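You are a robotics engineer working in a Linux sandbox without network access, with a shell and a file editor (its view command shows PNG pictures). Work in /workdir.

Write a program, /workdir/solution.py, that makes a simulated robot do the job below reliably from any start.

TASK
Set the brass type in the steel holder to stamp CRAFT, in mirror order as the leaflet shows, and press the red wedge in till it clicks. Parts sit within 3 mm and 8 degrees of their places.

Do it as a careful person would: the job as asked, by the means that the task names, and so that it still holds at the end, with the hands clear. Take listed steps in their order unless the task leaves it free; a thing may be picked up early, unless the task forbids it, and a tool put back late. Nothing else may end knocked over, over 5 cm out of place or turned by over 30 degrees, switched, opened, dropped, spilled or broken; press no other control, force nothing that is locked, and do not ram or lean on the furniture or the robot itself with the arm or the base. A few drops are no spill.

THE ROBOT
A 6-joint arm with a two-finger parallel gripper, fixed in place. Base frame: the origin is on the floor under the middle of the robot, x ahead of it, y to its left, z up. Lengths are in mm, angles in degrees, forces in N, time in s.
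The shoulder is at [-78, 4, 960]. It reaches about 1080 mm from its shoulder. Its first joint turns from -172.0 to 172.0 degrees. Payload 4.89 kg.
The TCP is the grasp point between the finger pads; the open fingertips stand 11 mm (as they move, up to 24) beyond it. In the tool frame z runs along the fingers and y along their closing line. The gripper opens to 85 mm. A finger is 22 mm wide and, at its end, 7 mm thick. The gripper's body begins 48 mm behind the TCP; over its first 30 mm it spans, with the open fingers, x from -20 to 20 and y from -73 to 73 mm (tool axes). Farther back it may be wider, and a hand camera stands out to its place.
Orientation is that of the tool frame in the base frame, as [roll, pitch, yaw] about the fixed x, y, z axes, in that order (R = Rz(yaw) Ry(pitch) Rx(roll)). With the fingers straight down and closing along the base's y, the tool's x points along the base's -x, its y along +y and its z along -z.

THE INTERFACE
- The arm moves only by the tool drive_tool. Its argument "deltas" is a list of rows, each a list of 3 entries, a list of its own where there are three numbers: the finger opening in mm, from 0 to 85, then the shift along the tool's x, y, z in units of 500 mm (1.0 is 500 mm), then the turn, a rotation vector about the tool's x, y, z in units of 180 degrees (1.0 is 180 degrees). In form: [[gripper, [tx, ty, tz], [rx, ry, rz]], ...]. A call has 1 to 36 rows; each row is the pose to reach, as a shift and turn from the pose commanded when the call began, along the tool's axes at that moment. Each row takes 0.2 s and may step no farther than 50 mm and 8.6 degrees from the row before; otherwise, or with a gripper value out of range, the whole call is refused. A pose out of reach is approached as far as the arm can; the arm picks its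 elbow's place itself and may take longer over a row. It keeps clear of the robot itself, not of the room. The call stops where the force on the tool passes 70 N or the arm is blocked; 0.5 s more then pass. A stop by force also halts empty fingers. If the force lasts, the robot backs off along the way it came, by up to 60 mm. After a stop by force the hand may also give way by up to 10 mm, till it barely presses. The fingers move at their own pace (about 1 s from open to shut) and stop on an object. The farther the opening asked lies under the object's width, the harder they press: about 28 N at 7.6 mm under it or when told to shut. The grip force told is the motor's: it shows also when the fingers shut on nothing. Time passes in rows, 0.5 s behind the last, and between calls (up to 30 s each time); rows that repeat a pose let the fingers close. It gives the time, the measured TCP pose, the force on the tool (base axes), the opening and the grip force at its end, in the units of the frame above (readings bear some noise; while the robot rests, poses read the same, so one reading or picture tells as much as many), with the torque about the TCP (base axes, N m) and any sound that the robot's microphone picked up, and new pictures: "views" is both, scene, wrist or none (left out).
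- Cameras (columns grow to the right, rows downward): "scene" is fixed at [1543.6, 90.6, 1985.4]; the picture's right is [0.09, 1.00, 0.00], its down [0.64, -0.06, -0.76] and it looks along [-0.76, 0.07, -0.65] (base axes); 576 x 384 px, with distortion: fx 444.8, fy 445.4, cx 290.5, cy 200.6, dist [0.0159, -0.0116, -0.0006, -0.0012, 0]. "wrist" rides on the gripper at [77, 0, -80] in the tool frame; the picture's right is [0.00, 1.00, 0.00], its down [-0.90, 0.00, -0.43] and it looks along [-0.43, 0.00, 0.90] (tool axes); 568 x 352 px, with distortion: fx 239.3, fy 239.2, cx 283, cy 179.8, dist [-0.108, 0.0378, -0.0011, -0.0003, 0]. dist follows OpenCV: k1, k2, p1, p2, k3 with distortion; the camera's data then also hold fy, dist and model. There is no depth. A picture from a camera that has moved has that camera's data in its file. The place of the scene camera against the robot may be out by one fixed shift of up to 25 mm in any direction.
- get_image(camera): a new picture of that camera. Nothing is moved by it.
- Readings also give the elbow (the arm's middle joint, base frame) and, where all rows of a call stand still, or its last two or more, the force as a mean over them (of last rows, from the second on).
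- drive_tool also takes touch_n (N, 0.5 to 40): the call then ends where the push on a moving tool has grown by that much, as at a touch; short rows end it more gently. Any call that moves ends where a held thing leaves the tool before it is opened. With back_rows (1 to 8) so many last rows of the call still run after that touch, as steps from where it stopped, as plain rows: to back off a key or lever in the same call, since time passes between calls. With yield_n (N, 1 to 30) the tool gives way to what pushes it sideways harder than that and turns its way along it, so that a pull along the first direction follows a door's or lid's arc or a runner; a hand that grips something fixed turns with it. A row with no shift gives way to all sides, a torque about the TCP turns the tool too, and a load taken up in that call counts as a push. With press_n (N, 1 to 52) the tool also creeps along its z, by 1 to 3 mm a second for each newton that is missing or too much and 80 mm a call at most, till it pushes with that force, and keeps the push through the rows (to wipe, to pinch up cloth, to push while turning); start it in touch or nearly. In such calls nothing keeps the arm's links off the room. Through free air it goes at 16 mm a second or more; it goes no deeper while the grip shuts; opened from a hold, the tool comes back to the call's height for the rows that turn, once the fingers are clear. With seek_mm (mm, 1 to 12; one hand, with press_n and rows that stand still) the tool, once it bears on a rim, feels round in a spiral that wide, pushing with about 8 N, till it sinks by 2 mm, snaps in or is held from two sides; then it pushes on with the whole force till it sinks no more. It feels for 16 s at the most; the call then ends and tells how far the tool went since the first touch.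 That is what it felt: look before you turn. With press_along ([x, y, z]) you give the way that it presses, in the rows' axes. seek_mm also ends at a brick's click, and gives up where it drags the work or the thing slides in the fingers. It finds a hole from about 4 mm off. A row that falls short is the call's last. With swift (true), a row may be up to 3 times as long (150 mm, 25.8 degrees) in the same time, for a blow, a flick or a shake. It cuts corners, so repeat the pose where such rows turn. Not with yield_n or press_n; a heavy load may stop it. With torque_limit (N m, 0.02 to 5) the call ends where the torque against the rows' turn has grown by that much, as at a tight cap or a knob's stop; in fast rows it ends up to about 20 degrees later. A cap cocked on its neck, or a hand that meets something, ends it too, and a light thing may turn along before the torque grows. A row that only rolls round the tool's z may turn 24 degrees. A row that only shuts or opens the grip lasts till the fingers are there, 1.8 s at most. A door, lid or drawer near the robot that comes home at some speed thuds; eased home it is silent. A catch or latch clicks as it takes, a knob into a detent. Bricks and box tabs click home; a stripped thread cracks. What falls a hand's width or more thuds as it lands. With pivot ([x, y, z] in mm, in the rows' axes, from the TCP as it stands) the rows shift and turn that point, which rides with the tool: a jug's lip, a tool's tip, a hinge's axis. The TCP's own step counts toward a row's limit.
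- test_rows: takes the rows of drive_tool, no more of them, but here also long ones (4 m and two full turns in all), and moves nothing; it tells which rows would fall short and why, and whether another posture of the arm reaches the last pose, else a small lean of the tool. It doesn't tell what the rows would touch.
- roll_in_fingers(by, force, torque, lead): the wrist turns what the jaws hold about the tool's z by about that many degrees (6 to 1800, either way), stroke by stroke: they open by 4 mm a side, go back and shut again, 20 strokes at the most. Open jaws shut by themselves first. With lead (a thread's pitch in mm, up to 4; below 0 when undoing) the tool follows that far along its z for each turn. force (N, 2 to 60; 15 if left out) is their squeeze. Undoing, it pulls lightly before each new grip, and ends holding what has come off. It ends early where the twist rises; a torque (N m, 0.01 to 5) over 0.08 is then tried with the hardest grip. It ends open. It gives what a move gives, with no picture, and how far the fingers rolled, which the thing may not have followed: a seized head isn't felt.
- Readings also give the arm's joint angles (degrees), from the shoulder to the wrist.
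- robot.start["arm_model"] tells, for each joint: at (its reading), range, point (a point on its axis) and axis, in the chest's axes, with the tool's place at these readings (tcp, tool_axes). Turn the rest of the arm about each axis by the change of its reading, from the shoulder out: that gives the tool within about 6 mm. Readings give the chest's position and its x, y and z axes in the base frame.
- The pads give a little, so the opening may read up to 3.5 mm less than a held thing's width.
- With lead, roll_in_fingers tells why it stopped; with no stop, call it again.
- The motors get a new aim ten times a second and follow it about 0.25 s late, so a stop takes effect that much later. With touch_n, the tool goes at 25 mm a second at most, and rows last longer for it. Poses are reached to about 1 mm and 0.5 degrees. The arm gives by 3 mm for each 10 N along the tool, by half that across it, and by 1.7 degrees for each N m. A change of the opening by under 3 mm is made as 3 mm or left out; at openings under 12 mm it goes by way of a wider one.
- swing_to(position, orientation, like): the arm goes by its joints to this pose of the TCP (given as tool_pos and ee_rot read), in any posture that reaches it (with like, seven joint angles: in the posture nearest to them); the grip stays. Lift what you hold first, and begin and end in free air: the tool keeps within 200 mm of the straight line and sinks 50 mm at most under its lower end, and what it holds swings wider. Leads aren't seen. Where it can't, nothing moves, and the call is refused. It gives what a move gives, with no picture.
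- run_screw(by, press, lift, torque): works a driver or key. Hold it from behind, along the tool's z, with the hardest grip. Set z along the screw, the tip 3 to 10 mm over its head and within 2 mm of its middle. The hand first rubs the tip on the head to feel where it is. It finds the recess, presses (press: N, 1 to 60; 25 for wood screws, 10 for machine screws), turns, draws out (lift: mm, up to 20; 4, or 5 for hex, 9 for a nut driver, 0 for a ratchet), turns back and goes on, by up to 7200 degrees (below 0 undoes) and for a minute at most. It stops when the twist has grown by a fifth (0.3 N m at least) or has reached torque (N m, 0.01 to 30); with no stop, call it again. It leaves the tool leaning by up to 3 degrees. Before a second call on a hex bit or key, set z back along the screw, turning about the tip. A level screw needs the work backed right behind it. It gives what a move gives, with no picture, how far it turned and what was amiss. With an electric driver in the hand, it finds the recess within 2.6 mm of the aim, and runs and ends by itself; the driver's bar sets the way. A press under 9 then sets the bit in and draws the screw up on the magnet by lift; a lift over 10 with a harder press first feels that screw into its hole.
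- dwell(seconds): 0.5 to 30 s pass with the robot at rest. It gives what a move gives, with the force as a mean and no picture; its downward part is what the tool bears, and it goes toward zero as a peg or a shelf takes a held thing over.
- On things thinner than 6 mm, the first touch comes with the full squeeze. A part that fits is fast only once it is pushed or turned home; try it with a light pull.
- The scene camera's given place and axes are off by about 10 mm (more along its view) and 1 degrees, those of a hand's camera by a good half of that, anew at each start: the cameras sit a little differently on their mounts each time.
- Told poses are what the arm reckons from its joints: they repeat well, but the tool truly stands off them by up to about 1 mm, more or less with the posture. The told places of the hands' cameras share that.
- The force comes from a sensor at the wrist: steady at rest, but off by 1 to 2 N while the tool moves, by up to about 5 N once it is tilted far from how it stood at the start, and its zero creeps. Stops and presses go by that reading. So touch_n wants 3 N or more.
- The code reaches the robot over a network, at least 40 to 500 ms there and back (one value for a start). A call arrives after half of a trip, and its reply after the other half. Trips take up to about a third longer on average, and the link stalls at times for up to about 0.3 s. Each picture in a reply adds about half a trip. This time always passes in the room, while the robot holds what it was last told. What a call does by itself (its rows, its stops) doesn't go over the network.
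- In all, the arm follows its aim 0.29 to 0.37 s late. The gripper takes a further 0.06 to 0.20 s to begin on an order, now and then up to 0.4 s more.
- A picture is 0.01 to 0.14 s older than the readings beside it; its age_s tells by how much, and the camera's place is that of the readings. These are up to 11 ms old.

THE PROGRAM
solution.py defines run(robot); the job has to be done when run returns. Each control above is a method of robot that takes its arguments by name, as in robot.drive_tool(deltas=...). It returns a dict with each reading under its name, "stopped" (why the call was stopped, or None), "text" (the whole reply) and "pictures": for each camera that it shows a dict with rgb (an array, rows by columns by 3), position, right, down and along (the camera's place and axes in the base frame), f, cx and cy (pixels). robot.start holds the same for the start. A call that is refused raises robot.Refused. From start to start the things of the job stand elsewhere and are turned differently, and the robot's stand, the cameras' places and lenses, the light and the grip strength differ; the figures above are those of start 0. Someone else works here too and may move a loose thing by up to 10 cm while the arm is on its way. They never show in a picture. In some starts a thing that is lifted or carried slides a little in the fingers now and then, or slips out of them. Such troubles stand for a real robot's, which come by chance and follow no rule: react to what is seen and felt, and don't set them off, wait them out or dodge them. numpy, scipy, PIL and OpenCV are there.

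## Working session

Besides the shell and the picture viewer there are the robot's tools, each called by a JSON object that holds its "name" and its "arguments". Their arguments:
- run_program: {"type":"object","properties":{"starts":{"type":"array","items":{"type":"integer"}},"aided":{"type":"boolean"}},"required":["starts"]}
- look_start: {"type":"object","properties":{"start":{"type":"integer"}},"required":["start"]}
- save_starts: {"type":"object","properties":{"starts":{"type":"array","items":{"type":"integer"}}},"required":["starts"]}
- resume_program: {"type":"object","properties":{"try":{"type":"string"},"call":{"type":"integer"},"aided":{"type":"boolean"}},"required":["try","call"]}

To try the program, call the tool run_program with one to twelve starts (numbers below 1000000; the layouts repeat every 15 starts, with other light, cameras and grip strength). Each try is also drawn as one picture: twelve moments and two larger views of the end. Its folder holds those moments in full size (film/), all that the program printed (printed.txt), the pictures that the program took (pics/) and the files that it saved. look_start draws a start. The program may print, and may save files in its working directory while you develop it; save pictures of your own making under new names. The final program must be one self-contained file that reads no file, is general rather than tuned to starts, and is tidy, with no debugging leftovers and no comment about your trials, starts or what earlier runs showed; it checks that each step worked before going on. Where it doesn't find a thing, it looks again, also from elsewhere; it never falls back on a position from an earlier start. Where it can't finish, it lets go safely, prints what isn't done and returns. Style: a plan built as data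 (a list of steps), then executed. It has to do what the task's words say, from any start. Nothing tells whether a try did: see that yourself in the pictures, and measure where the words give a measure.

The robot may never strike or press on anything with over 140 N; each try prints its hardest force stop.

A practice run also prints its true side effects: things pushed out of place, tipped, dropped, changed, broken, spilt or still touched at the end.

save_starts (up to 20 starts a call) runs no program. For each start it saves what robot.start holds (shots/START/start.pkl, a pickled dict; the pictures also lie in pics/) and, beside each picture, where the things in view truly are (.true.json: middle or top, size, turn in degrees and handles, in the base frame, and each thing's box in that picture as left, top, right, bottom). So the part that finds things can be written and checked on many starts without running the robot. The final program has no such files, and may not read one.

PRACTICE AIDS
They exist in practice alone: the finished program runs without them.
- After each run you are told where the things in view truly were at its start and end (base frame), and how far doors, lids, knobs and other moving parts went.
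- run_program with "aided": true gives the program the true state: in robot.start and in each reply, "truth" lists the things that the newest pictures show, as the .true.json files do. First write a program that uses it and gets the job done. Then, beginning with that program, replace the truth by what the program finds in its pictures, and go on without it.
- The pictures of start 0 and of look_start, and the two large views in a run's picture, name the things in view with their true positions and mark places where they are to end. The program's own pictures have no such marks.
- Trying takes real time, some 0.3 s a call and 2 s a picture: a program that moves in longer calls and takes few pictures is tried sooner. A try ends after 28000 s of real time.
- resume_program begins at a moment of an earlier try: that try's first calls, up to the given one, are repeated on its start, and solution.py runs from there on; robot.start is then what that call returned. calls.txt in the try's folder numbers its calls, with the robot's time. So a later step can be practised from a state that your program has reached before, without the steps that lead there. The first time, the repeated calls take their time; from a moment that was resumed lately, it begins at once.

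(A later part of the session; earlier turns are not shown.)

```bash
cd /workdir; ls dev; wc -l dev/[1-5]*.py; cat dev/10_base.py dev/20_letters.py
```

```text
10_base.py
20_letters.py
30_holder.py
30_parts.py
40_relief.py
50_pilot.py
51_eye.py
52_hand.py
53_job.py
appendix.py
collect.py
ed.py
exp_probe.py
exp_wedge.py
exp_wedge2.py
fake.py
faults.json
inject.py
learn.py
load.py
look_holder.py
mini.py
mont.py
strokes.py
sum.sh
t_col.py
t_col2.py
t_far.py
t_fp.py
t_hand.py
t_hold.py
t_holder.py
t_inh2.py
t_inhand.py
t_let.py
t_let2.py
t_parts.py
t_relief.py
t_sv.py
t_sv2.py
t_v.py
t_z.py
v0.py
  319 dev/10_base.py
  195 dev/20_letters.py
   85 dev/30_holder.py
  153 dev/30_parts.py
  137 dev/40_relief.py
  118 dev/50_pilot.py
  287 dev/51_eye.py
  200 dev/52_hand.py
  278 dev/53_job.py
 1772 total
"""Set the type CRAFT in the steel holder, mirrored, and lock it with the red wedge.

Lengths are in mm, angles in degrees, forces in N. A pose is a 4 x 4 matrix in the base frame.
"""
import functools
import itertools
from dataclasses import dataclass, replace

import cv2
import numpy as np
from scipy import ndimage
from scipy.optimize import least_squares
from scipy.spatial.transform import Rotation

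UP = np.array([0.0, 0.0, 1.0])


class Trouble(Exception):
    """A step did not work."""


# ---------------------------------------------------------------- poses

def shift(x=0.0, y=0.0, z=0.0):
    pose = np.eye(4)
    pose[:3, 3] = x, y, z
    return pose


def turn(x=0.0, y=0.0, z=0.0):
    """The turn by this rotation vector."""
    pose = np.eye(4)
    pose[:3, :3] = cv2.Rodrigues(np.radians([float(x), float(y), float(z)]))[0]
    return pose


def nudge(six):
    return shift(*six[:3]) @ turn(*six[3:6])


def inverse(pose):
    return np.linalg.inv(pose)


def place(pose, points):
    return np.asarray(points, float) @ pose[:3, :3].T + pose[:3, 3]


def rotvec(pose):
    return Rotation.from_matrix(pose[:3, :3]).as_rotvec(degrees=True)


def heading(vector):
    return np.degrees(np.arctan2(vector[1], vector[0]))


def bearing(angle):
    return np.array([np.cos(np.radians(angle)), np.sin(np.radians(angle)), 0.0])


def wrap(angle):
    return (angle + 180) % 360 - 180


def norm(vector):
    return float(np.linalg.norm(vector))


def tilt(pose):
    """The angle between the pose's z and the vertical."""
    return np.degrees(np.arccos(np.clip(pose[2, 2], -1, 1)))


def hanging(yaw, lean=0.0):
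    """Fingers down with the camera's side towards yaw; a lean above 0 raises the camera."""
    return turn(z=yaw) @ turn(x=180) @ turn(y=lean)


def yaw_and_swing(pose):
    """Splits a tool's orientation into a yaw and a swing about the tool's own x and y."""
    x, y, z, w = Rotation.from_matrix((pose @ turn(x=180))[:3, :3]).as_quat()
    yaw = np.degrees(2 * np.arctan2(z, w))
    return yaw, rotvec(inverse(hanging(yaw)) @ pose)


def corners(low, high):
    return np.array(list(itertools.product(*zip(low, high))), float)


def lattice(block, counts):
    """Points spread evenly between the eight corners of a block."""
    shares = [np.linspace((1, 0), (0, 1), count) for count in counts]
    return np.einsum("ia,jb,kc,abcx->ijkx", *shares, block.reshape(2, 2, 2, 3)).reshape(-1, 3)


# ---------------------------------------------------------------- the arm

OPEN = 85.0
PAD = 11.0              # half the width of a finger
ROW_MM, ROW_DEG, CALL_ROWS = 45.0, 8.0, 21


def fingertip(gap):
    """How far the fingertips stand beyond the TCP."""
    return float(np.interp(gap, [0, 22, 40, 60, OPEN], [24, 23.6, 22.2, 18.5, 11]))


def finger_blocks(gap):
    """The fingers and their links as convex blocks in the tool frame."""
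    tip, pad = fingertip(gap), gap / 2
    cuts = [(tip, PAD, pad, pad + 7), (tip - 9, PAD, pad, pad + 7.5), (tip - 22, PAD, pad, pad + 15),
            (tip - 40, 12, pad, pad + 19), (tip - 48, 16, 0.8 * pad, pad + 31), (-62, 19, 0.4 * pad, 53 + pad / 2)]
    rings = [corners((-x, inner, z), (x, outer, z))[::2] for z, x, inner, outer in cuts]
    return [np.r_[a, b] * [1, side, 1] for a, b in zip(rings, rings[1:]) for side in (1, -1)]


def tool_pose(reply):
    pose = shift(*reply["tool_pos"])
    pose[:3, :3] = Rotation.from_euler("xyz", reply["ee_rot"], degrees=True).as_matrix()
    return pose


class Arm:
    """Straight moves in the base frame, and what the joints allow."""

    def __init__(self, robot):
        self.robot = robot
        self.reply = robot.start
        self.pose = self.aim = tool_pose(robot.start)
        self.opening = OPEN
        self.sounds = []
        model = robot.start["arm_model"]
        points = np.array(model["point"]) + robot.start["chest position"]
        tcp = np.array(model["tcp"]) + robot.start["chest position"]
        side, fingers = np.array(model["axis"][1]), np.array(model["axis"][6])
        wrist = points[6] + fingers * ((points[5] - points[6]) @ fingers)
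        self.foot = points[0]
        self.upper = norm(np.cross(points[3] - points[1], side))
        self.fore = norm(np.cross(points[4] - points[3], side))
        self.offset = (wrist - self.foot) @ side
        self.link = norm(wrist - points[5])
        self.hand = norm(tcp - wrist)

    @property
    def gap(self):
        return self.reply["finger_gap"]

    def outward(self, point):
        """The bearing and the distance of a point from the first joint's axis."""
        ray = np.asarray(point)[:2] - self.foot[:2]
        return heading(ray), norm(ray)

    def posture(self, pose):
        """Base, elbow, wrist and roll angles at a pose, and the middles of the wrist's housings."""
        fingers = pose[:3, 2]
        wrist = pose[:3, 3] - self.hand * fingers
        azimuth, radius = self.outward(wrist)
        base = azimuth - np.degrees(np.arcsin(min(1.0, self.offset / radius)))
        side = bearing(base + 90)
        link = np.cross(fingers, side)
        link /= norm(link)
        knuckle = wrist - self.link * link
        span = norm(knuckle - self.offset * side - self.foot)
        bend = (span ** 2 - self.upper ** 2 - self.fore ** 2) / (2 * self.upper * self.fore)
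        elbow = np.degrees(np.arccos(np.clip(bend, -1, 1)))
        roll = np.degrees(np.arctan2(link @ pose[:3, 1], -link @ pose[:3, 0]))
        swivel = np.degrees(np.arccos(np.clip(fingers @ side, -1, 1)))
        return base, elbow, swivel, roll, np.array([wrist, knuckle, knuckle - self.offset * side])

    def reaches(self, pose, least_bend=12.0):
        base, elbow, swivel, roll, _ = self.posture(pose)
        return abs(base) < 160 and least_bend <= elbow < 150 and 22 < swivel < 150 and abs(roll) < 170

    def within_reach(self, pose, least_bend):
        """The pose, drawn in towards the base as far as the elbow needs."""
        step = shift(*(-2 * bearing(self.outward(pose[:3, 3])[0])))
        for _ in range(200):
            if self.posture(pose)[1] >= least_bend:
                break
            pose = step @ pose
        return pose

    def line(self, start, goal, stride=ROW_MM):
        """Poses from start to goal, turning the way round that the last joint allows."""
        (yaw0, swing0), (yaw1, swing1) = yaw_and_swing(start), yaw_and_swing(goal)
        (base0, bend0, _, roll0, _), (base1, bend1, _, roll1, _) = self.posture(start), self.posture(goal)
        expected = (base1 - base0) - (roll1 - roll0)
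        spin = expected + wrap(yaw1 - yaw0 - expected)
        way = goal[:3, 3] - start[:3, 3]
        count = int(max(1, np.ceil(norm(way) / stride), np.ceil((abs(spin) + norm(swing1 - swing0)) / ROW_DEG)))
        poses = []
        for part in np.arange(1, count + 1) / count:
            pose = (shift(*(start[:3, 3] + part * way)) @ hanging(yaw0 + part * spin)
                    @ turn(*(swing0 + part * (swing1 - swing0))))
            poses.append(self.within_reach(pose, min(bend0, bend1, 25.0) - 3))
        return poses

    def follow(self, poses, opening=None, **options):
        """Drives through the poses. Returns why the arm stopped short, or None."""
        if opening is not None:
            self.opening = float(np.clip(opening, 0, OPEN))
        rows, last = [], self.aim
        for pose in poses:
            step = inverse(last) @ pose
            count = int(max(1, np.ceil(norm(step[:3, 3]) / (ROW_MM + 3))))
            rows += [last @ nudge(np.r_[step[:3, 3], rotvec(step)] * k / count) for k in range(1, count + 1)]
            last = pose
        for first in range(0, len(rows), CALL_ROWS):
            stop = self._call(rows[first:first + CALL_ROWS], options)
            if stop:
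                return stop
        return None

    def _call(self, rows, options):
        steps = [inverse(self.aim) @ row for row in rows]
        deltas = [[self.opening, (step[:3, 3] / 500).tolist(), (rotvec(step) / 180).tolist()] for step in steps]
        self.reply = self.robot.drive_tool(deltas=deltas, **options)
        self.pose = tool_pose(self.reply)
        if self.reply.get("heard"):
            self.sounds.append(str(self.reply["heard"]))
        stop = self.reply["stopped"] or ("out of reach" if "out of reach" in self.reply["text"] else None)
        if not stop:
            self.aim = rows[-1]
        elif "row's line" in stop and norm(rotvec(steps[-1])) < 0.01:
            way = rows[-1][:3, 3] - self.aim[:3, 3]
            got = (self.pose[:3, 3] - self.aim[:3, 3]) @ way / max(way @ way, 1e-9)
            self.aim = shift(*(way * got)) @ self.aim
        else:
            self.aim = self.pose
        return stop

    def move(self, goal, stride=ROW_MM, opening=None, **options):
        poses = self.line(self.aim, goal, stride)
        return self.follow(poses + poses[-1:], opening, **options)

    def slide(self, way, stride=ROW_MM, **options):
        """Shifts the tool by a vector of the base frame."""
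        count = int(max(1, np.ceil(norm(way) / stride)))
        return self.follow([shift(*(way * k / count)) @ self.aim for k in range(1, count + 1)], **options)

    def feel(self, way, force=4.0, stride=1.5):
        """Creeps along a vector. Returns whether something stopped the tool twice at the same place."""
        goal, touched = self.aim[:3, 3] + way, None
        for _ in range(5):
            stop = self.slide(goal - self.aim[:3, 3], stride, touch_n=force)
            if not stop or "force" not in stop:
                return False
            if touched is not None and abs((self.pose[:3, 3] - touched) @ way) < 0.4 * norm(way):
                break
            touched, stride = self.pose[:3, 3], min(stride, 1.0)
        return True

    def grip(self, opening):
        self.follow([self.aim] * 2, opening)
        return self.gap


# ---------------------------------------------------------------- pictures

class View:
    """A picture, and the camera that took it. mount is the camera's error of place, shared by its views."""

    def __init__(self, picture, mount=None, tool=None, gap=OPEN):
        self.rgb = np.asarray(picture["rgb"])[..., :3].astype(np.float32)
        self.told = shift(*picture["position"])
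        axes = np.array([picture["right"], picture["down"], picture["along"]]).T
        self.told[:3, :3] = Rotation.from_matrix(axes).as_matrix()
        self.focal = np.array([picture["f"], picture.get("fy", picture["f"])], float)
        self.centre = np.array([picture["cx"], picture["cy"]], float)
        self.dist = np.array(picture.get("dist", np.zeros(5)), float)
        self.mount = np.zeros(6) if mount is None else mount
        self.tool, self.gap = tool, gap

    def shine(self):
        return np.sqrt(self.rgb[..., :2].mean(-1) + 4)

    def yellow(self):
        return np.sqrt(np.maximum(self.rgb[..., 1] - self.rgb[..., 2], 0) + 10)

    @property
    def pose(self):
        return self.told @ nudge(self.mount)

    @property
    def eye(self):
        return self.pose[:3, 3]

    def project(self, points, pose=None):
        pose = self.pose if pose is None else pose
        local = (np.asarray(points, float) - pose[:3, 3]) @ pose[:3, :3]
        flat = local[..., :2] / np.maximum(local[..., 2:], 1e-3)
        x, y = np.clip(flat[..., 0], -9, 9), np.clip(flat[..., 1], -9, 9)
        k1, k2, p1, p2, k3 = self.dist
        r2 = np.minimum(x * x + y * y, 3.0)
        radial = 1 + r2 * (k1 + r2 * (k2 + r2 * k3))
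        bent = np.stack([x * radial + 2 * p1 * x * y + p2 * (r2 + 2 * x * x),
                         y * radial + 2 * p2 * x * y + p1 * (r2 + 2 * y * y)], -1)
        return bent * self.focal + self.centre

    def ground(self, pixels, height):
        """The points at this height that the pixels show."""
        flat = (np.asarray(pixels, float).reshape(-1, 1, 2) - self.centre) / self.focal
        flat = cv2.undistortPoints(flat, np.eye(3), self.dist).reshape(-1, 2)
        rays = np.c_[flat, np.ones(len(flat))] @ self.pose[:3, :3].T
        return self.eye + rays * ((height - self.eye[2]) / np.minimum(rays[:, 2:], -1e-3))

    def sees(self, point):
        return sample(cv2.erode(self.shown(), np.ones((25, 25))), self.project([point]))[0] > 0.5

    def shown(self, blocks=()):
        """1 where the picture shows the room, 0 at its border, on the hand and on these convex blocks."""
        mask = np.zeros(self.rgb.shape[:2], np.uint8)
        mask[3:-3, 3:-3] = 1
        hand = [] if self.tool is None else [place(self.tool, block) for block in finger_blocks(self.gap)]
        for block in hand + list(blocks):
            cv2.fillConvexPoly(mask, cv2.convexHull(np.int32(self.project(block))), 0)
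        return np.float32(mask)


def sample(image, pixels):
    pixels = np.asarray(pixels, np.float32)
    flat = pixels.reshape(-1, pixels.shape[-2], 2)
    values = cv2.remap(image, flat[..., 0], flat[..., 1], cv2.INTER_LINEAR, borderMode=cv2.BORDER_REPLICATE)
    return values.reshape(pixels.shape[:-1] + image.shape[2:])


class Grid:
    """A level square of cells round a middle; rows follow y and columns follow x."""

    def __init__(self, middle, half, cell):
        self.low, self.cell = np.asarray(middle[:2], float) - half, cell
        self.count = int(2 * half / cell) + 1

    def points(self, height):
        x, y = np.meshgrid(*(low + self.cell * np.arange(self.count) for low in self.low))
        return np.stack([x, y, np.full_like(x, height)], -1)

    def index(self, points):
        return (np.asarray(points)[..., :2] - self.low) / self.cell

    def point(self, row, column, height):
        return np.r_[self.low + self.cell * np.array([column, row]), height]

    def plan(self, view, image, height):
        """The image as seen from straight above, and the cells that it covers."""
        points = self.points(height)
        pixels = view.project(points)
        covered = (sample(view.shown(), pixels) > 0.5) & ((points - view.eye) @ view.pose[:3, 2] > 20)
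        return sample(image, pixels), covered


LEVEL, FREE = (9, 9, 0, 0, 0, 30), (20, 20, 20, 12, 12, 12)


def fit_pose(misfit, pose, slack, yaw=0.0, steps=12):
    """Moves a pose to where the misfit is least. slack is how far it may shift and turn, in level axes at yaw."""
    slack = np.asarray(slack, float)
    free = np.flatnonzero(slack)
    axes = shift(*pose[:3, 3]) @ turn(z=yaw)
    local = inverse(axes) @ pose

    def moved(values):
        six = np.zeros(6)
        six[free] = values
        return axes @ nudge(six) @ local

    def residuals(values):
        return np.r_[misfit(moved(values)), values / slack[free]]

    values, damping = np.zeros(len(free)), 1e-3
    now = residuals(values)
    for _ in range(steps):
        slopes = np.array([residuals(values + 0.1 * unit) - residuals(values - 0.1 * unit)
                           for unit in np.eye(len(free))]).T / 0.2
        curvature = slopes.T @ slopes
        for _ in range(6):
            step = -np.linalg.solve(curvature + damping * np.diag(np.diag(curvature)), slopes.T @ now)
            then = residuals(values + step)
            if then @ then < now @ now:
                values, now, damping = values + step, then, damping / 3
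                break
            damping = damping * 8 + 0.01
        else:
            break
        if np.abs(step).max() < 0.02:
            break
    return moved(values)


# ---------------------------------------------------------------- the type

WORD = "CRAFT"
TYPE_BODY, TYPE_HEIGHT, GLYPH_HEIGHT, STROKE = 22.0, 23.0, 1.0, 3.2
TYPE_WIDTH = {"C": 17.6, "R": 19.0, "A": 20.4, "F": 13.1, "T": 16.2, "E": 14.0, "G": 22.0, "J": 12.0}
# The middle lines of the mirrored glyphs. The spare sorts are known too, so as not to be mistaken.
STROKES = {
    "C": [[(-6.4, 4.5), (-3.0, 7.0), (-0.1, 7.45), (2.65, 6.6), (4.75, 4.5), (5.9, 1.6),
           (5.9, -1.6), (4.75, -4.5), (2.65, -6.6), (-0.1, -7.45), (-3.0, -7.0), (-6.4, -4.5)]],
    "R": [[(6.6, -9.0), (6.6, 7.4), (-1.9, 7.4), (-4.6, 6.4), (-6.1, 4.4), (-6.1, 2.2), (-4.9, 0.5),
           (-2.6, -0.7), (6.6, -0.7)], [(0.1, -0.5), (-8.0, -8.7)]],
    "A": [[(-8.2, -8.8), (0.0, 7.4), (8.2, -8.8)], [(-5.1, -3.35), (5.1, -3.35)]],
    "F": [[(3.7, -9.0), (3.7, 7.4), (-5.3, 7.4)], [(3.7, 0.2), (-3.9, 0.2)]],
    "T": [[(-6.8, 7.4), (6.8, 7.4)], [(0.0, 7.4), (0.0, -9.0)]],
    "E": [[(-6.0, 7.4), (4.4, 7.4), (4.4, -7.4), (-6.0, -7.4)], [(4.4, 0.2), (-4.2, 0.2)]],
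    "G": [[(-7.0, 5.1), (-2.3, 7.3), (1.6, 7.3), (5.4, 5.8), (8.1, 2.3), (8.1, -2.1), (5.6, -5.6), (1.9, -7.3),
           (-2.1, -7.4), (-5.6, -5.9), (-8.0, -3.3), (-8.0, -0.4), (-0.2, -0.4)]],
    "J": [[(-3.2, 9.0), (-3.2, -4.7), (-1.9, -7.0), (0.2, -7.5), (2.2, -6.2), (3.2, -2.5)]],
}
FACE = shift(z=TYPE_HEIGHT / 2)
GLYPH_GRID = Grid((0, 0), 16, 0.1)


@functools.lru_cache(maxsize=None)
def glyph(letter, blur):
    """The glyph on GLYPH_GRID, blurred by so many mm."""
    image = np.zeros((GLYPH_GRID.count, GLYPH_GRID.count), np.float32)
    for stroke in map(np.array, STROKES[letter]):
        for a, b in zip(stroke[:-1], stroke[1:]):
            side = np.array([a[1] - b[1], b[0] - a[0]]) * STROKE / 2 / norm(b - a)
            bar = GLYPH_GRID.index([a + side, b + side, b - side, a - side])
            cv2.fillConvexPoly(image, np.round(bar).astype(np.int32), 1.0)
        for column, row in np.round(GLYPH_GRID.index(stroke)[1:-1]).astype(int).tolist():
            cv2.circle(image, (column, row), int(STROKE / 2 / GLYPH_GRID.cell), 1.0, -1)
    return cv2.GaussianBlur(image, (0, 0), blur / GLYPH_GRID.cell)


def standard(values):
    values = values - values.mean()
    return values / (norm(values) + 1e-6)


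def glyph_misfit(view, image, letter, pose):
    """A function of the sort's pose: how the picture differs from the glyph, as a vector of length 0 to 2."""
    eye = place(inverse(pose @ FACE), view.eye)
    pixel = norm(eye) / view.focal[0]
    slope = np.clip(eye[:2] / max(eye[2], 1.0), -1.5, 1.5)
    half = np.array([TYPE_WIDTH[letter], TYPE_BODY]) / 2 - np.minimum(0.5 + 1.3 * pixel * np.hypot(1, slope), 1.7)
    x, y = np.meshgrid(*(np.linspace(-h, h, int(3.5 * h)) + raised for h, raised in zip(half, GLYPH_HEIGHT * slope)))
    points = np.c_[x.ravel(), y.ravel(), np.zeros(x.size)]
    expected = standard(sample(glyph(letter, max(round(0.8 * pixel, 1), 0.3)), GLYPH_GRID.index(points)))
    camera = view.pose
    return lambda at: standard(sample(image, view.project(place(at @ FACE, points), camera))) - expected


def fit_letter(views, letter, pose, slack=LEVEL, yaw=0.0):
    """The sort's pose that fits its glyph best, and the correlation there."""
    misfits = [glyph_misfit(view, view.shine, letter, pose) for view in views]
    pose = fit_pose(lambda at: 60 * np.concatenate([misfit(at) for misfit in misfits]), pose, slack, yaw)
    misfits += [glyph_misfit(view, view.yellow, letter, pose) for view in views]
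    return pose, 1 - np.mean([norm(misfit(pose)) ** 2 for misfit in misfits]) / 2


@functools.lru_cache(maxsize=None)
def glyph_bank(blur):
    """Every glyph at every ten degrees on a patch of 1 mm cells: names, patterns and faces."""
    patch = Grid((0, 0), 14, 1.0).points(0).reshape(-1, 3)
    names, patterns, faces = [], [], []
    for letter, yaw in itertools.product(STROKES, range(0, 360, 10)):
        local = place(turn(z=-yaw), patch)
        face = (np.abs(local[:, :2]) < np.array([TYPE_WIDTH[letter], TYPE_BODY]) / 2 - 0.6).all(1)
        pattern = np.zeros(len(patch))
        pattern[face] = standard(sample(glyph(letter, blur), GLYPH_GRID.index(local[face])))
        names.append((letter, yaw))
        patterns.append(pattern)
        faces.append(face)
    return names, np.float32(patterns).T, np.float32(faces).T


def find_letters(view, height, middle=None, half=None, least=0.86):
    """The glyphs that face up at about this height, as (letter, pose, correlation), best first."""
    drop = view.eye[2] - height
    if middle is None:
        middle, half = view.eye + 0.2 * drop * view.pose[:3, 2], 1.1 * drop
    grid = Grid(middle, half, 1.0)
    image, covered = grid.plan(view, view.shine, height)
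    gold = grid.plan(view, (view.rgb[..., 1] - view.rgb[..., 2]) / (view.rgb[..., 1] + 12), height)[0]
    brightest, darkest = (morph(image, np.ones((13, 13))) for morph in (cv2.dilate, cv2.erode))
    stroke = (image - cv2.morphologyEx(image, cv2.MORPH_OPEN, np.ones((7, 7))) > 0.18 * image) & (gold > 0.15)
    likely = (darkest < 0.72 * brightest) & (cv2.blur(np.float32(stroke), (17, 17)) > 0.12)
    likely &= cv2.erode(np.uint8(covered), np.ones((19, 19))) > 0
    rows, columns = np.nonzero(likely[14:-14, 14:-14])
    if not len(rows):
        return []
    names, patterns, faces = glyph_bank(round(0.6 + 0.5 * drop / view.focal[0], 1))
    windows = np.lib.stride_tricks.sliding_window_view(image - image.mean(), (29, 29))
    scores = []
    for first in range(0, len(rows), 4000):
        patches = windows[rows[first:first + 4000], columns[first:first + 4000]].reshape(-1, 29 * 29)
        spread = patches ** 2 @ faces - (patches @ faces) ** 2 / faces.sum(0)
        scores.append(patches @ patterns / np.sqrt(np.maximum(spread, 1.0)))
    scores = np.concatenate(scores)
    yaws = np.array([yaw for _, yaw in names])
    alike = np.array([[a == b for a, _ in names] for b, _ in names]) & (np.abs(wrap(yaws - yaws[:, None])) < 45)
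    fits = []
    for _ in range(25):
        k = scores.max(1).argmax()
        top, rivals = scores[k].max(), np.flatnonzero(np.hypot(rows - rows[k], columns - columns[k]) < 9)
        if top < 0.6:
            break
        table = scores[rivals]
        for _ in range(5):
            i, j = np.unravel_index(table.argmax(), table.shape)
            if table[i, j] > max(0.55, top - 0.2):
                point = grid.point(rows[rivals[i]] + 14, columns[rivals[i]] + 14, height - TYPE_HEIGHT / 2)
                fits.append((names[j][0], *fit_letter([view], names[j][0], shift(*point) @ turn(z=yaws[j]))))
            table[:, alike[j]] = 0
        scores[rivals] = 0
    found = []
    for letter, pose, match in sorted(fits, key=lambda fit: -fit[2]):
        if match > least and all(norm((pose - other)[:3, 3]) > 12.5 for _, other, _ in found):
            found.append((letter, pose, match))
    return found
```

```bash
cd /workdir; cat dev/30_holder.py dev/30_parts.py
```

```text
# ---------------------------------------------------------------- the holder
# Its frame lies in the middle of its top, with x along the slot towards the word's first letter.

HOLDER = np.array([131.0, 60.0, 24.0])
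SLOT_LENGTH, SLOT_DEPTH, SEAM = 103.0, 10.0, 11.9


@functools.lru_cache(maxsize=None)
def holder_edges():
    """Points on the lines of the holder's top, their normals, and whether each is a seam or an outline."""
    x, y = HOLDER[:2] / 2
    lines = [(0, y, x - 3, False), (1, x, y - 3, False), (0, SEAM, x - 3, True), (1, SLOT_LENGTH / 2 + 0.6, 9, True)]
    edges = [(np.roll([along, side * offset], axis), np.roll([0, side], axis), seam)
             for axis, offset, half, seam in lines for side in (1, -1) for along in np.linspace(-half, half, int(half / 2))]
    points, normals, seams = map(np.array, zip(*edges))
    return np.c_[points, np.zeros(len(edges))], np.c_[normals, np.zeros(len(edges))], seams


def find_holders(views, height, grid):
    """Likely poses of the holder with its top at this height, best first."""
    tensor, count = np.zeros((grid.count, grid.count, 3), np.float32), 0
    for view in views:
        image, covered = grid.plan(view, cv2.GaussianBlur(np.sqrt(view.rgb + 4), (0, 0), 0.7), height)
        covered = cv2.erode(np.uint8(covered), np.ones((5, 5)))
        gx, gy = cv2.Sobel(image, -1, 1, 0) / 8, cv2.Sobel(image, -1, 0, 1) / 8
        moments = np.stack([(gx * gx).mean(-1), (gx * gy).mean(-1), (gy * gy).mean(-1)], -1)
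        moments = cv2.GaussianBlur(moments, (0, 0), 0.8)
        tensor += moments / (moments[..., :1] + moments[..., 2:] + 0.03) * covered[..., None]
        count = count + covered
    tensor /= np.maximum(count, 1.5)[..., None]
    points, normals, seams = holder_edges()
    kinds = 2 * seams + (normals[:, 0] != 0)
    patch, yaws, scores = Grid((0, 0), 40 * grid.cell, grid.cell), np.arange(0, 180, 4), []
    for yaw in yaws:
        c, s = bearing(2 * yaw)[:2]
        lengthwise = -c * (tensor[..., 0] - tensor[..., 2]) - 2 * s * tensor[..., 1]
        score = 1
        for kind, sign, weight in ((0, 1, 0.35), (1, -1, 0.2), (2, 1, 0.35), (3, -1, 0.1)):
            for side in (1, -1):
                chosen = points[(kinds == kind) & (normals.sum(1) == side)]
                kernel = np.zeros((patch.count, patch.count), np.float32)
                kernel[tuple(np.int32(np.round(patch.index(place(turn(z=yaw), chosen)))).T[::-1])] = 1 / len(chosen)
                score = score * np.maximum(cv2.filter2D(np.float32(sign * lengthwise), -1, kernel), 0.03) ** (weight / 2)
        scores.append(score)
    best, found = np.max(scores, 0), []
    for _ in range(4):
        row, column = np.unravel_index(best.argmax(), best.shape)
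        yaw = yaws[np.argmax([score[row, column] for score in scores])]
        found.append(shift(*grid.point(row, column, height)) @ turn(z=yaw))
        cv2.circle(best, (int(column), int(row)), int(30 / grid.cell), 0, -1)
    return found


def edge_sightings(view, pose, reach, blocks):
    """The lines of the holder's top that should show, and where the picture has them: index, point and weight."""
    points, normals, seams = holder_edges()
    offsets, along = np.arange(-reach - 2, reach + 2.01, 0.25), np.cross(normals, UP)
    strips = (points[:, None, None] + normals[:, None, None] * offsets[:, None]
              + along[:, None, None] * np.arange(-2.0, 2.1)[:, None, None])
    pixels = view.project(place(pose, strips))
    profiles = sample(np.sqrt(view.rgb + 4), pixels).mean(1)
    step = np.linalg.norm(profiles[:, 11:-5] - profiles[:, 5:-11], axis=-1) / 1.7
    grey = profiles.mean(-1)
    groove = np.minimum(grey[:, 2:-14], grey[:, 14:-2]) - grey[:, 8:-8]
    strength = ndimage.gaussian_filter1d(np.where(seams[:, None], groove, step), 1.0, axis=1)
    peaks = strength >= 0.8 * strength.max(1, keepdims=True)
    offset = (peaks * offsets[8:-8]).sum(1) / np.maximum(peaks.sum(1), 1)
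    weight = np.clip(strength.max(1) / 0.5 - 0.3, 0, 1)
    index = np.flatnonzero(sample(view.shown(blocks), pixels).min((1, 2)) > 0.5)
    return index, place(pose, points + normals * offset[:, None])[index], weight[index]


def fit_holder(views, pose, blocks, reaches=(6, 4, 2, 1.25), slack=(5, 5, 0, 0, 0, 5)):
    """The holder's pose that fits its lines best, and the share of the lines that the pictures bear out."""
    points, normals, _ = holder_edges()
    for reach in reaches:
        index, seen, weight = map(np.concatenate, zip(*(edge_sightings(view, pose, reach, blocks) for view in views)))

        def errors(at):
            return ((place(inverse(at), seen) - points[index]) * normals[index]).sum(1)

        pose = fit_pose(lambda at: 4 * weight * reach * np.tanh(2 * errors(at) / reach), pose, slack, heading(pose[:3, 0]))
    return pose, (weight * (np.abs(errors(pose)) < 0.8)).sum() / max(len(index), 0.4 * len(points))


# ---------------------------------------------------------------- loose parts in any position
# A part's frame lies in its middle. Upright, z points up and the part goes into the slot along x.

WEDGE = "wedge"
RESTS = [turn(), turn(x=180), turn(x=90), turn(y=90), turn(x=-90), turn(y=-90)]


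@dataclass(eq=False)
class Part:
    name: str
    pose: np.ndarray = None
    sure: bool = False

    @property
    def size(self):
        return np.array([16.0, 21.0, 30.0] if self.name == WEDGE else [TYPE_WIDTH[self.name], TYPE_BODY, TYPE_HEIGHT])

    @property
    def box(self):
        return corners(-self.size / 2, self.size / 2)

    def shape(self):
        """Its corners. The wedge narrows at its lower end."""
        x, y, z = self.size / 2
        if self.name == WEDGE:
            return np.r_[corners((-x, -y, 5 - z), (x, y, z)), corners((2.5 - x, -y, -z), (x - 2.5, y, -z))[::2]]
        return corners((-x, -y, -z), (x, y, z - GLYPH_HEIGHT))

    def foot(self, pose):
        return place(pose, self.shape)[:, 2].min()

    def resting(self, pose, height):
        return shift(z=height - self.foot(pose)) @ pose

    def shows_glyph(self, pose):
        return self.name != WEDGE and tilt(pose) < 50

    def quarters(self, pose):
        """The four turns of the part's frame that have z along its uppermost axis."""
        rest = max(RESTS, key=lambda rest: (pose @ rest)[2, 2])
        return [rest @ turn(z=yaw) for yaw in range(0, 360, 90)]

    def steadied(self, pose, height):
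        """A measured pose, made level and set on the bench where it nearly is."""
        quarter = self.quarters(pose)[0]
        if tilt(pose @ quarter) < 8:
            pose = shift(*pose[:3, 3]) @ turn(z=heading((pose @ quarter)[:3, 0])) @ inverse(quarter)
        return self.resting(pose, height) if self.foot(pose) < height + 3 else pose

    def colour(self, view):
        """Above 0 where a picture has this part's colour: red, or brass."""
        red, green, blue = cv2.split(cv2.GaussianBlur(view.rgb, (0, 0), 0.6))
        if self.name == WEDGE:
            return (red + blue) / 2 - 1.05 * green - 1
        return np.minimum(0.44 * green - blue - 2, 3 * np.minimum(green - 0.48 * red, 0.79 * red - green))


def depth_inside(outline, pixels):
    """How far each pixel lies inside the convex hull of the outline."""
    hull = outline[cv2.convexHull(np.float32(outline), returnPoints=False).ravel()]
    edges = np.roll(hull, -1, 0) - hull
    normals = edges[:, ::-1] * [-1, 1] / (np.linalg.norm(edges, axis=1, keepdims=True) + 1e-9)
    return (normals @ pixels.T - (hull * normals).sum(1)[:, None]).min(0)


def outline_misfit(view, part, middle, blocks=(), rim=0.0):
    """A function of the part's pose: where the picture lacks or exceeds its outline above the height rim."""
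    colour, camera = part.colour(view), view.pose
    high, low = (morph(colour, np.ones((5, 5))) for morph in (cv2.dilate, cv2.erode))
    cover = np.where((high > 2) & (low < 0), (colour - low) / (high - low + 1e-6), colour > 2)
    scale = view.focal[0] / ((middle - view.eye) @ camera[:3, 2])
    pixels = view.project(middle) + scale * Grid((0, 0), 27, 1.0).points(0)[..., :2].reshape(-1, 2)
    pixels = pixels[sample(view.shown(blocks), pixels) > 0.5]
    if not len(pixels):
        return lambda at: np.zeros(0)
    seen = sample(cv2.GaussianBlur(np.float32(cover), (0, 0), 0.5 * scale), pixels)
    soft = 1.6 * scale + 1

    def misfit(at):
        outline = view.project(np.maximum(place(at, part.shape), (-np.inf, -np.inf, rim)), camera)
        depth = depth_inside(outline, pixels)
        if part.name != WEDGE and (camera[:3, 3] - at[:3, 3]) @ at[:3, 2] > TYPE_HEIGHT / 2:
            depth = np.minimum(depth, -depth_inside(outline[1::2], pixels))
        return (np.clip(0.5 + depth / soft, 0, 1) - seen) / 22

    return misfit


def fit_outline(misfits, pose, slack, yaw=0.0):
    """The pose that fits the part's outlines best, and the mean misfit there."""
    pose = fit_pose(lambda at: 80 * np.concatenate([misfit(at) for misfit in misfits]), pose, slack, yaw)
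    return pose, np.mean([norm(misfit(pose)) ** 2 for misfit in misfits])


def guess_pose(views, part, middle, blocks=(), rim=0.0):
    """Tries the part on each of its sides round about this point. Returns poses and misfits, best first."""
    misfits = [outline_misfit(view, part, middle, blocks, rim) for view in views]
    fits = []
    for rest in RESTS[:4]:
        poses = [shift(*middle) @ turn(z=yaw) @ rest for yaw in range(0, 360 if tilt(rest) % 180 else 180, 15)]
        costs = np.array([sum(norm(misfit(pose)) ** 2 for misfit in misfits) for pose in poses])
        for k in np.flatnonzero((costs <= np.roll(costs, 1)) & (costs <= np.roll(costs, -1))):
            fits.append(fit_outline(misfits, poses[k], FREE))
    best = min(fits, key=lambda fit: fit[1])[0]
    fits += [fit_outline(misfits, best @ turn(*half), FREE) for half in ((180, 0, 0), (0, 0, 90))]
    return sorted(fits, key=lambda fit: fit[1])


def blobs(view, part, height, blocks=()):
    """The middles of the patches that have the part's colour and about its size, put at this height."""
    mask = np.uint8(part.colour(view) > 3) & np.uint8(view.shown(blocks))
    _, _, stats, pixels = cv2.connectedComponentsWithStats(cv2.morphologyEx(mask, cv2.MORPH_OPEN, np.ones((2, 2))))
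    if len(pixels) < 2:
        return []
    points = view.ground(pixels[1:], height)
    areas = stats[1:, cv2.CC_STAT_AREA] * ((points - view.eye) @ view.pose[:3, 2] / view.focal[0]) ** 2
    return list(points[(areas > 120) & (areas < 2200)])


def crossing(views, points):
    """Where the rays from the cameras through these points come closest, and by how much they miss it."""
    rays = [(point - view.eye) / norm(point - view.eye) for view, point in zip(views, points)]
    across = np.array([np.eye(3) - np.outer(ray, ray) for ray in rays])
    middle = np.linalg.solve(across.sum(0) + 1e-4 * np.eye(3), np.einsum("kij,kj->i", across, points) + 1e-4 * points[0])
    return middle, max(norm(a @ (middle - point)) for a, point in zip(across, points))


def triangulate(glyphs):
    """A letter's pose from sightings (view, pose, match) at a guessed height, and by how much their rays miss it."""
    face, miss = crossing([view for view, _, _ in glyphs], [(pose @ FACE)[:3, 3] for _, pose, _ in glyphs])
    best = max(glyphs, key=lambda sighting: sighting[2])[1]
    return shift(*(face - (best @ FACE)[:3, 3])) @ best, miss


def fit_mount(sightings, height):
    """The camera's error of place, and the height of the glyphs, from (view, letter, pixel) sightings."""
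    pairs = np.array([(i, j) for i, j in itertools.combinations(range(len(sightings)), 2)
                      if sightings[i][1] == sightings[j][1]])
    mount = sightings[0][0].mount

    def gaps(values):
        mount[:] = values[:6]
        points = np.array([view.ground(pixel, values[6])[0, :2] for view, _, pixel in sightings])
        return points[pairs[:, 0]] - points[pairs[:, 1]]

    values = np.r_[mount, height]
    for scale in (15, 8, 4, 2, 1):
        weights = 1 / (1 + (gaps(values) ** 2).sum(1, keepdims=True) / scale ** 2)
        values = least_squares(lambda v: np.r_[(weights * gaps(v)).ravel(), v[:6] / (10, 10, 10, 1, 1, 1)], values).x
    return values[6], np.percentile(np.linalg.norm(gaps(values), axis=1), 40)
```

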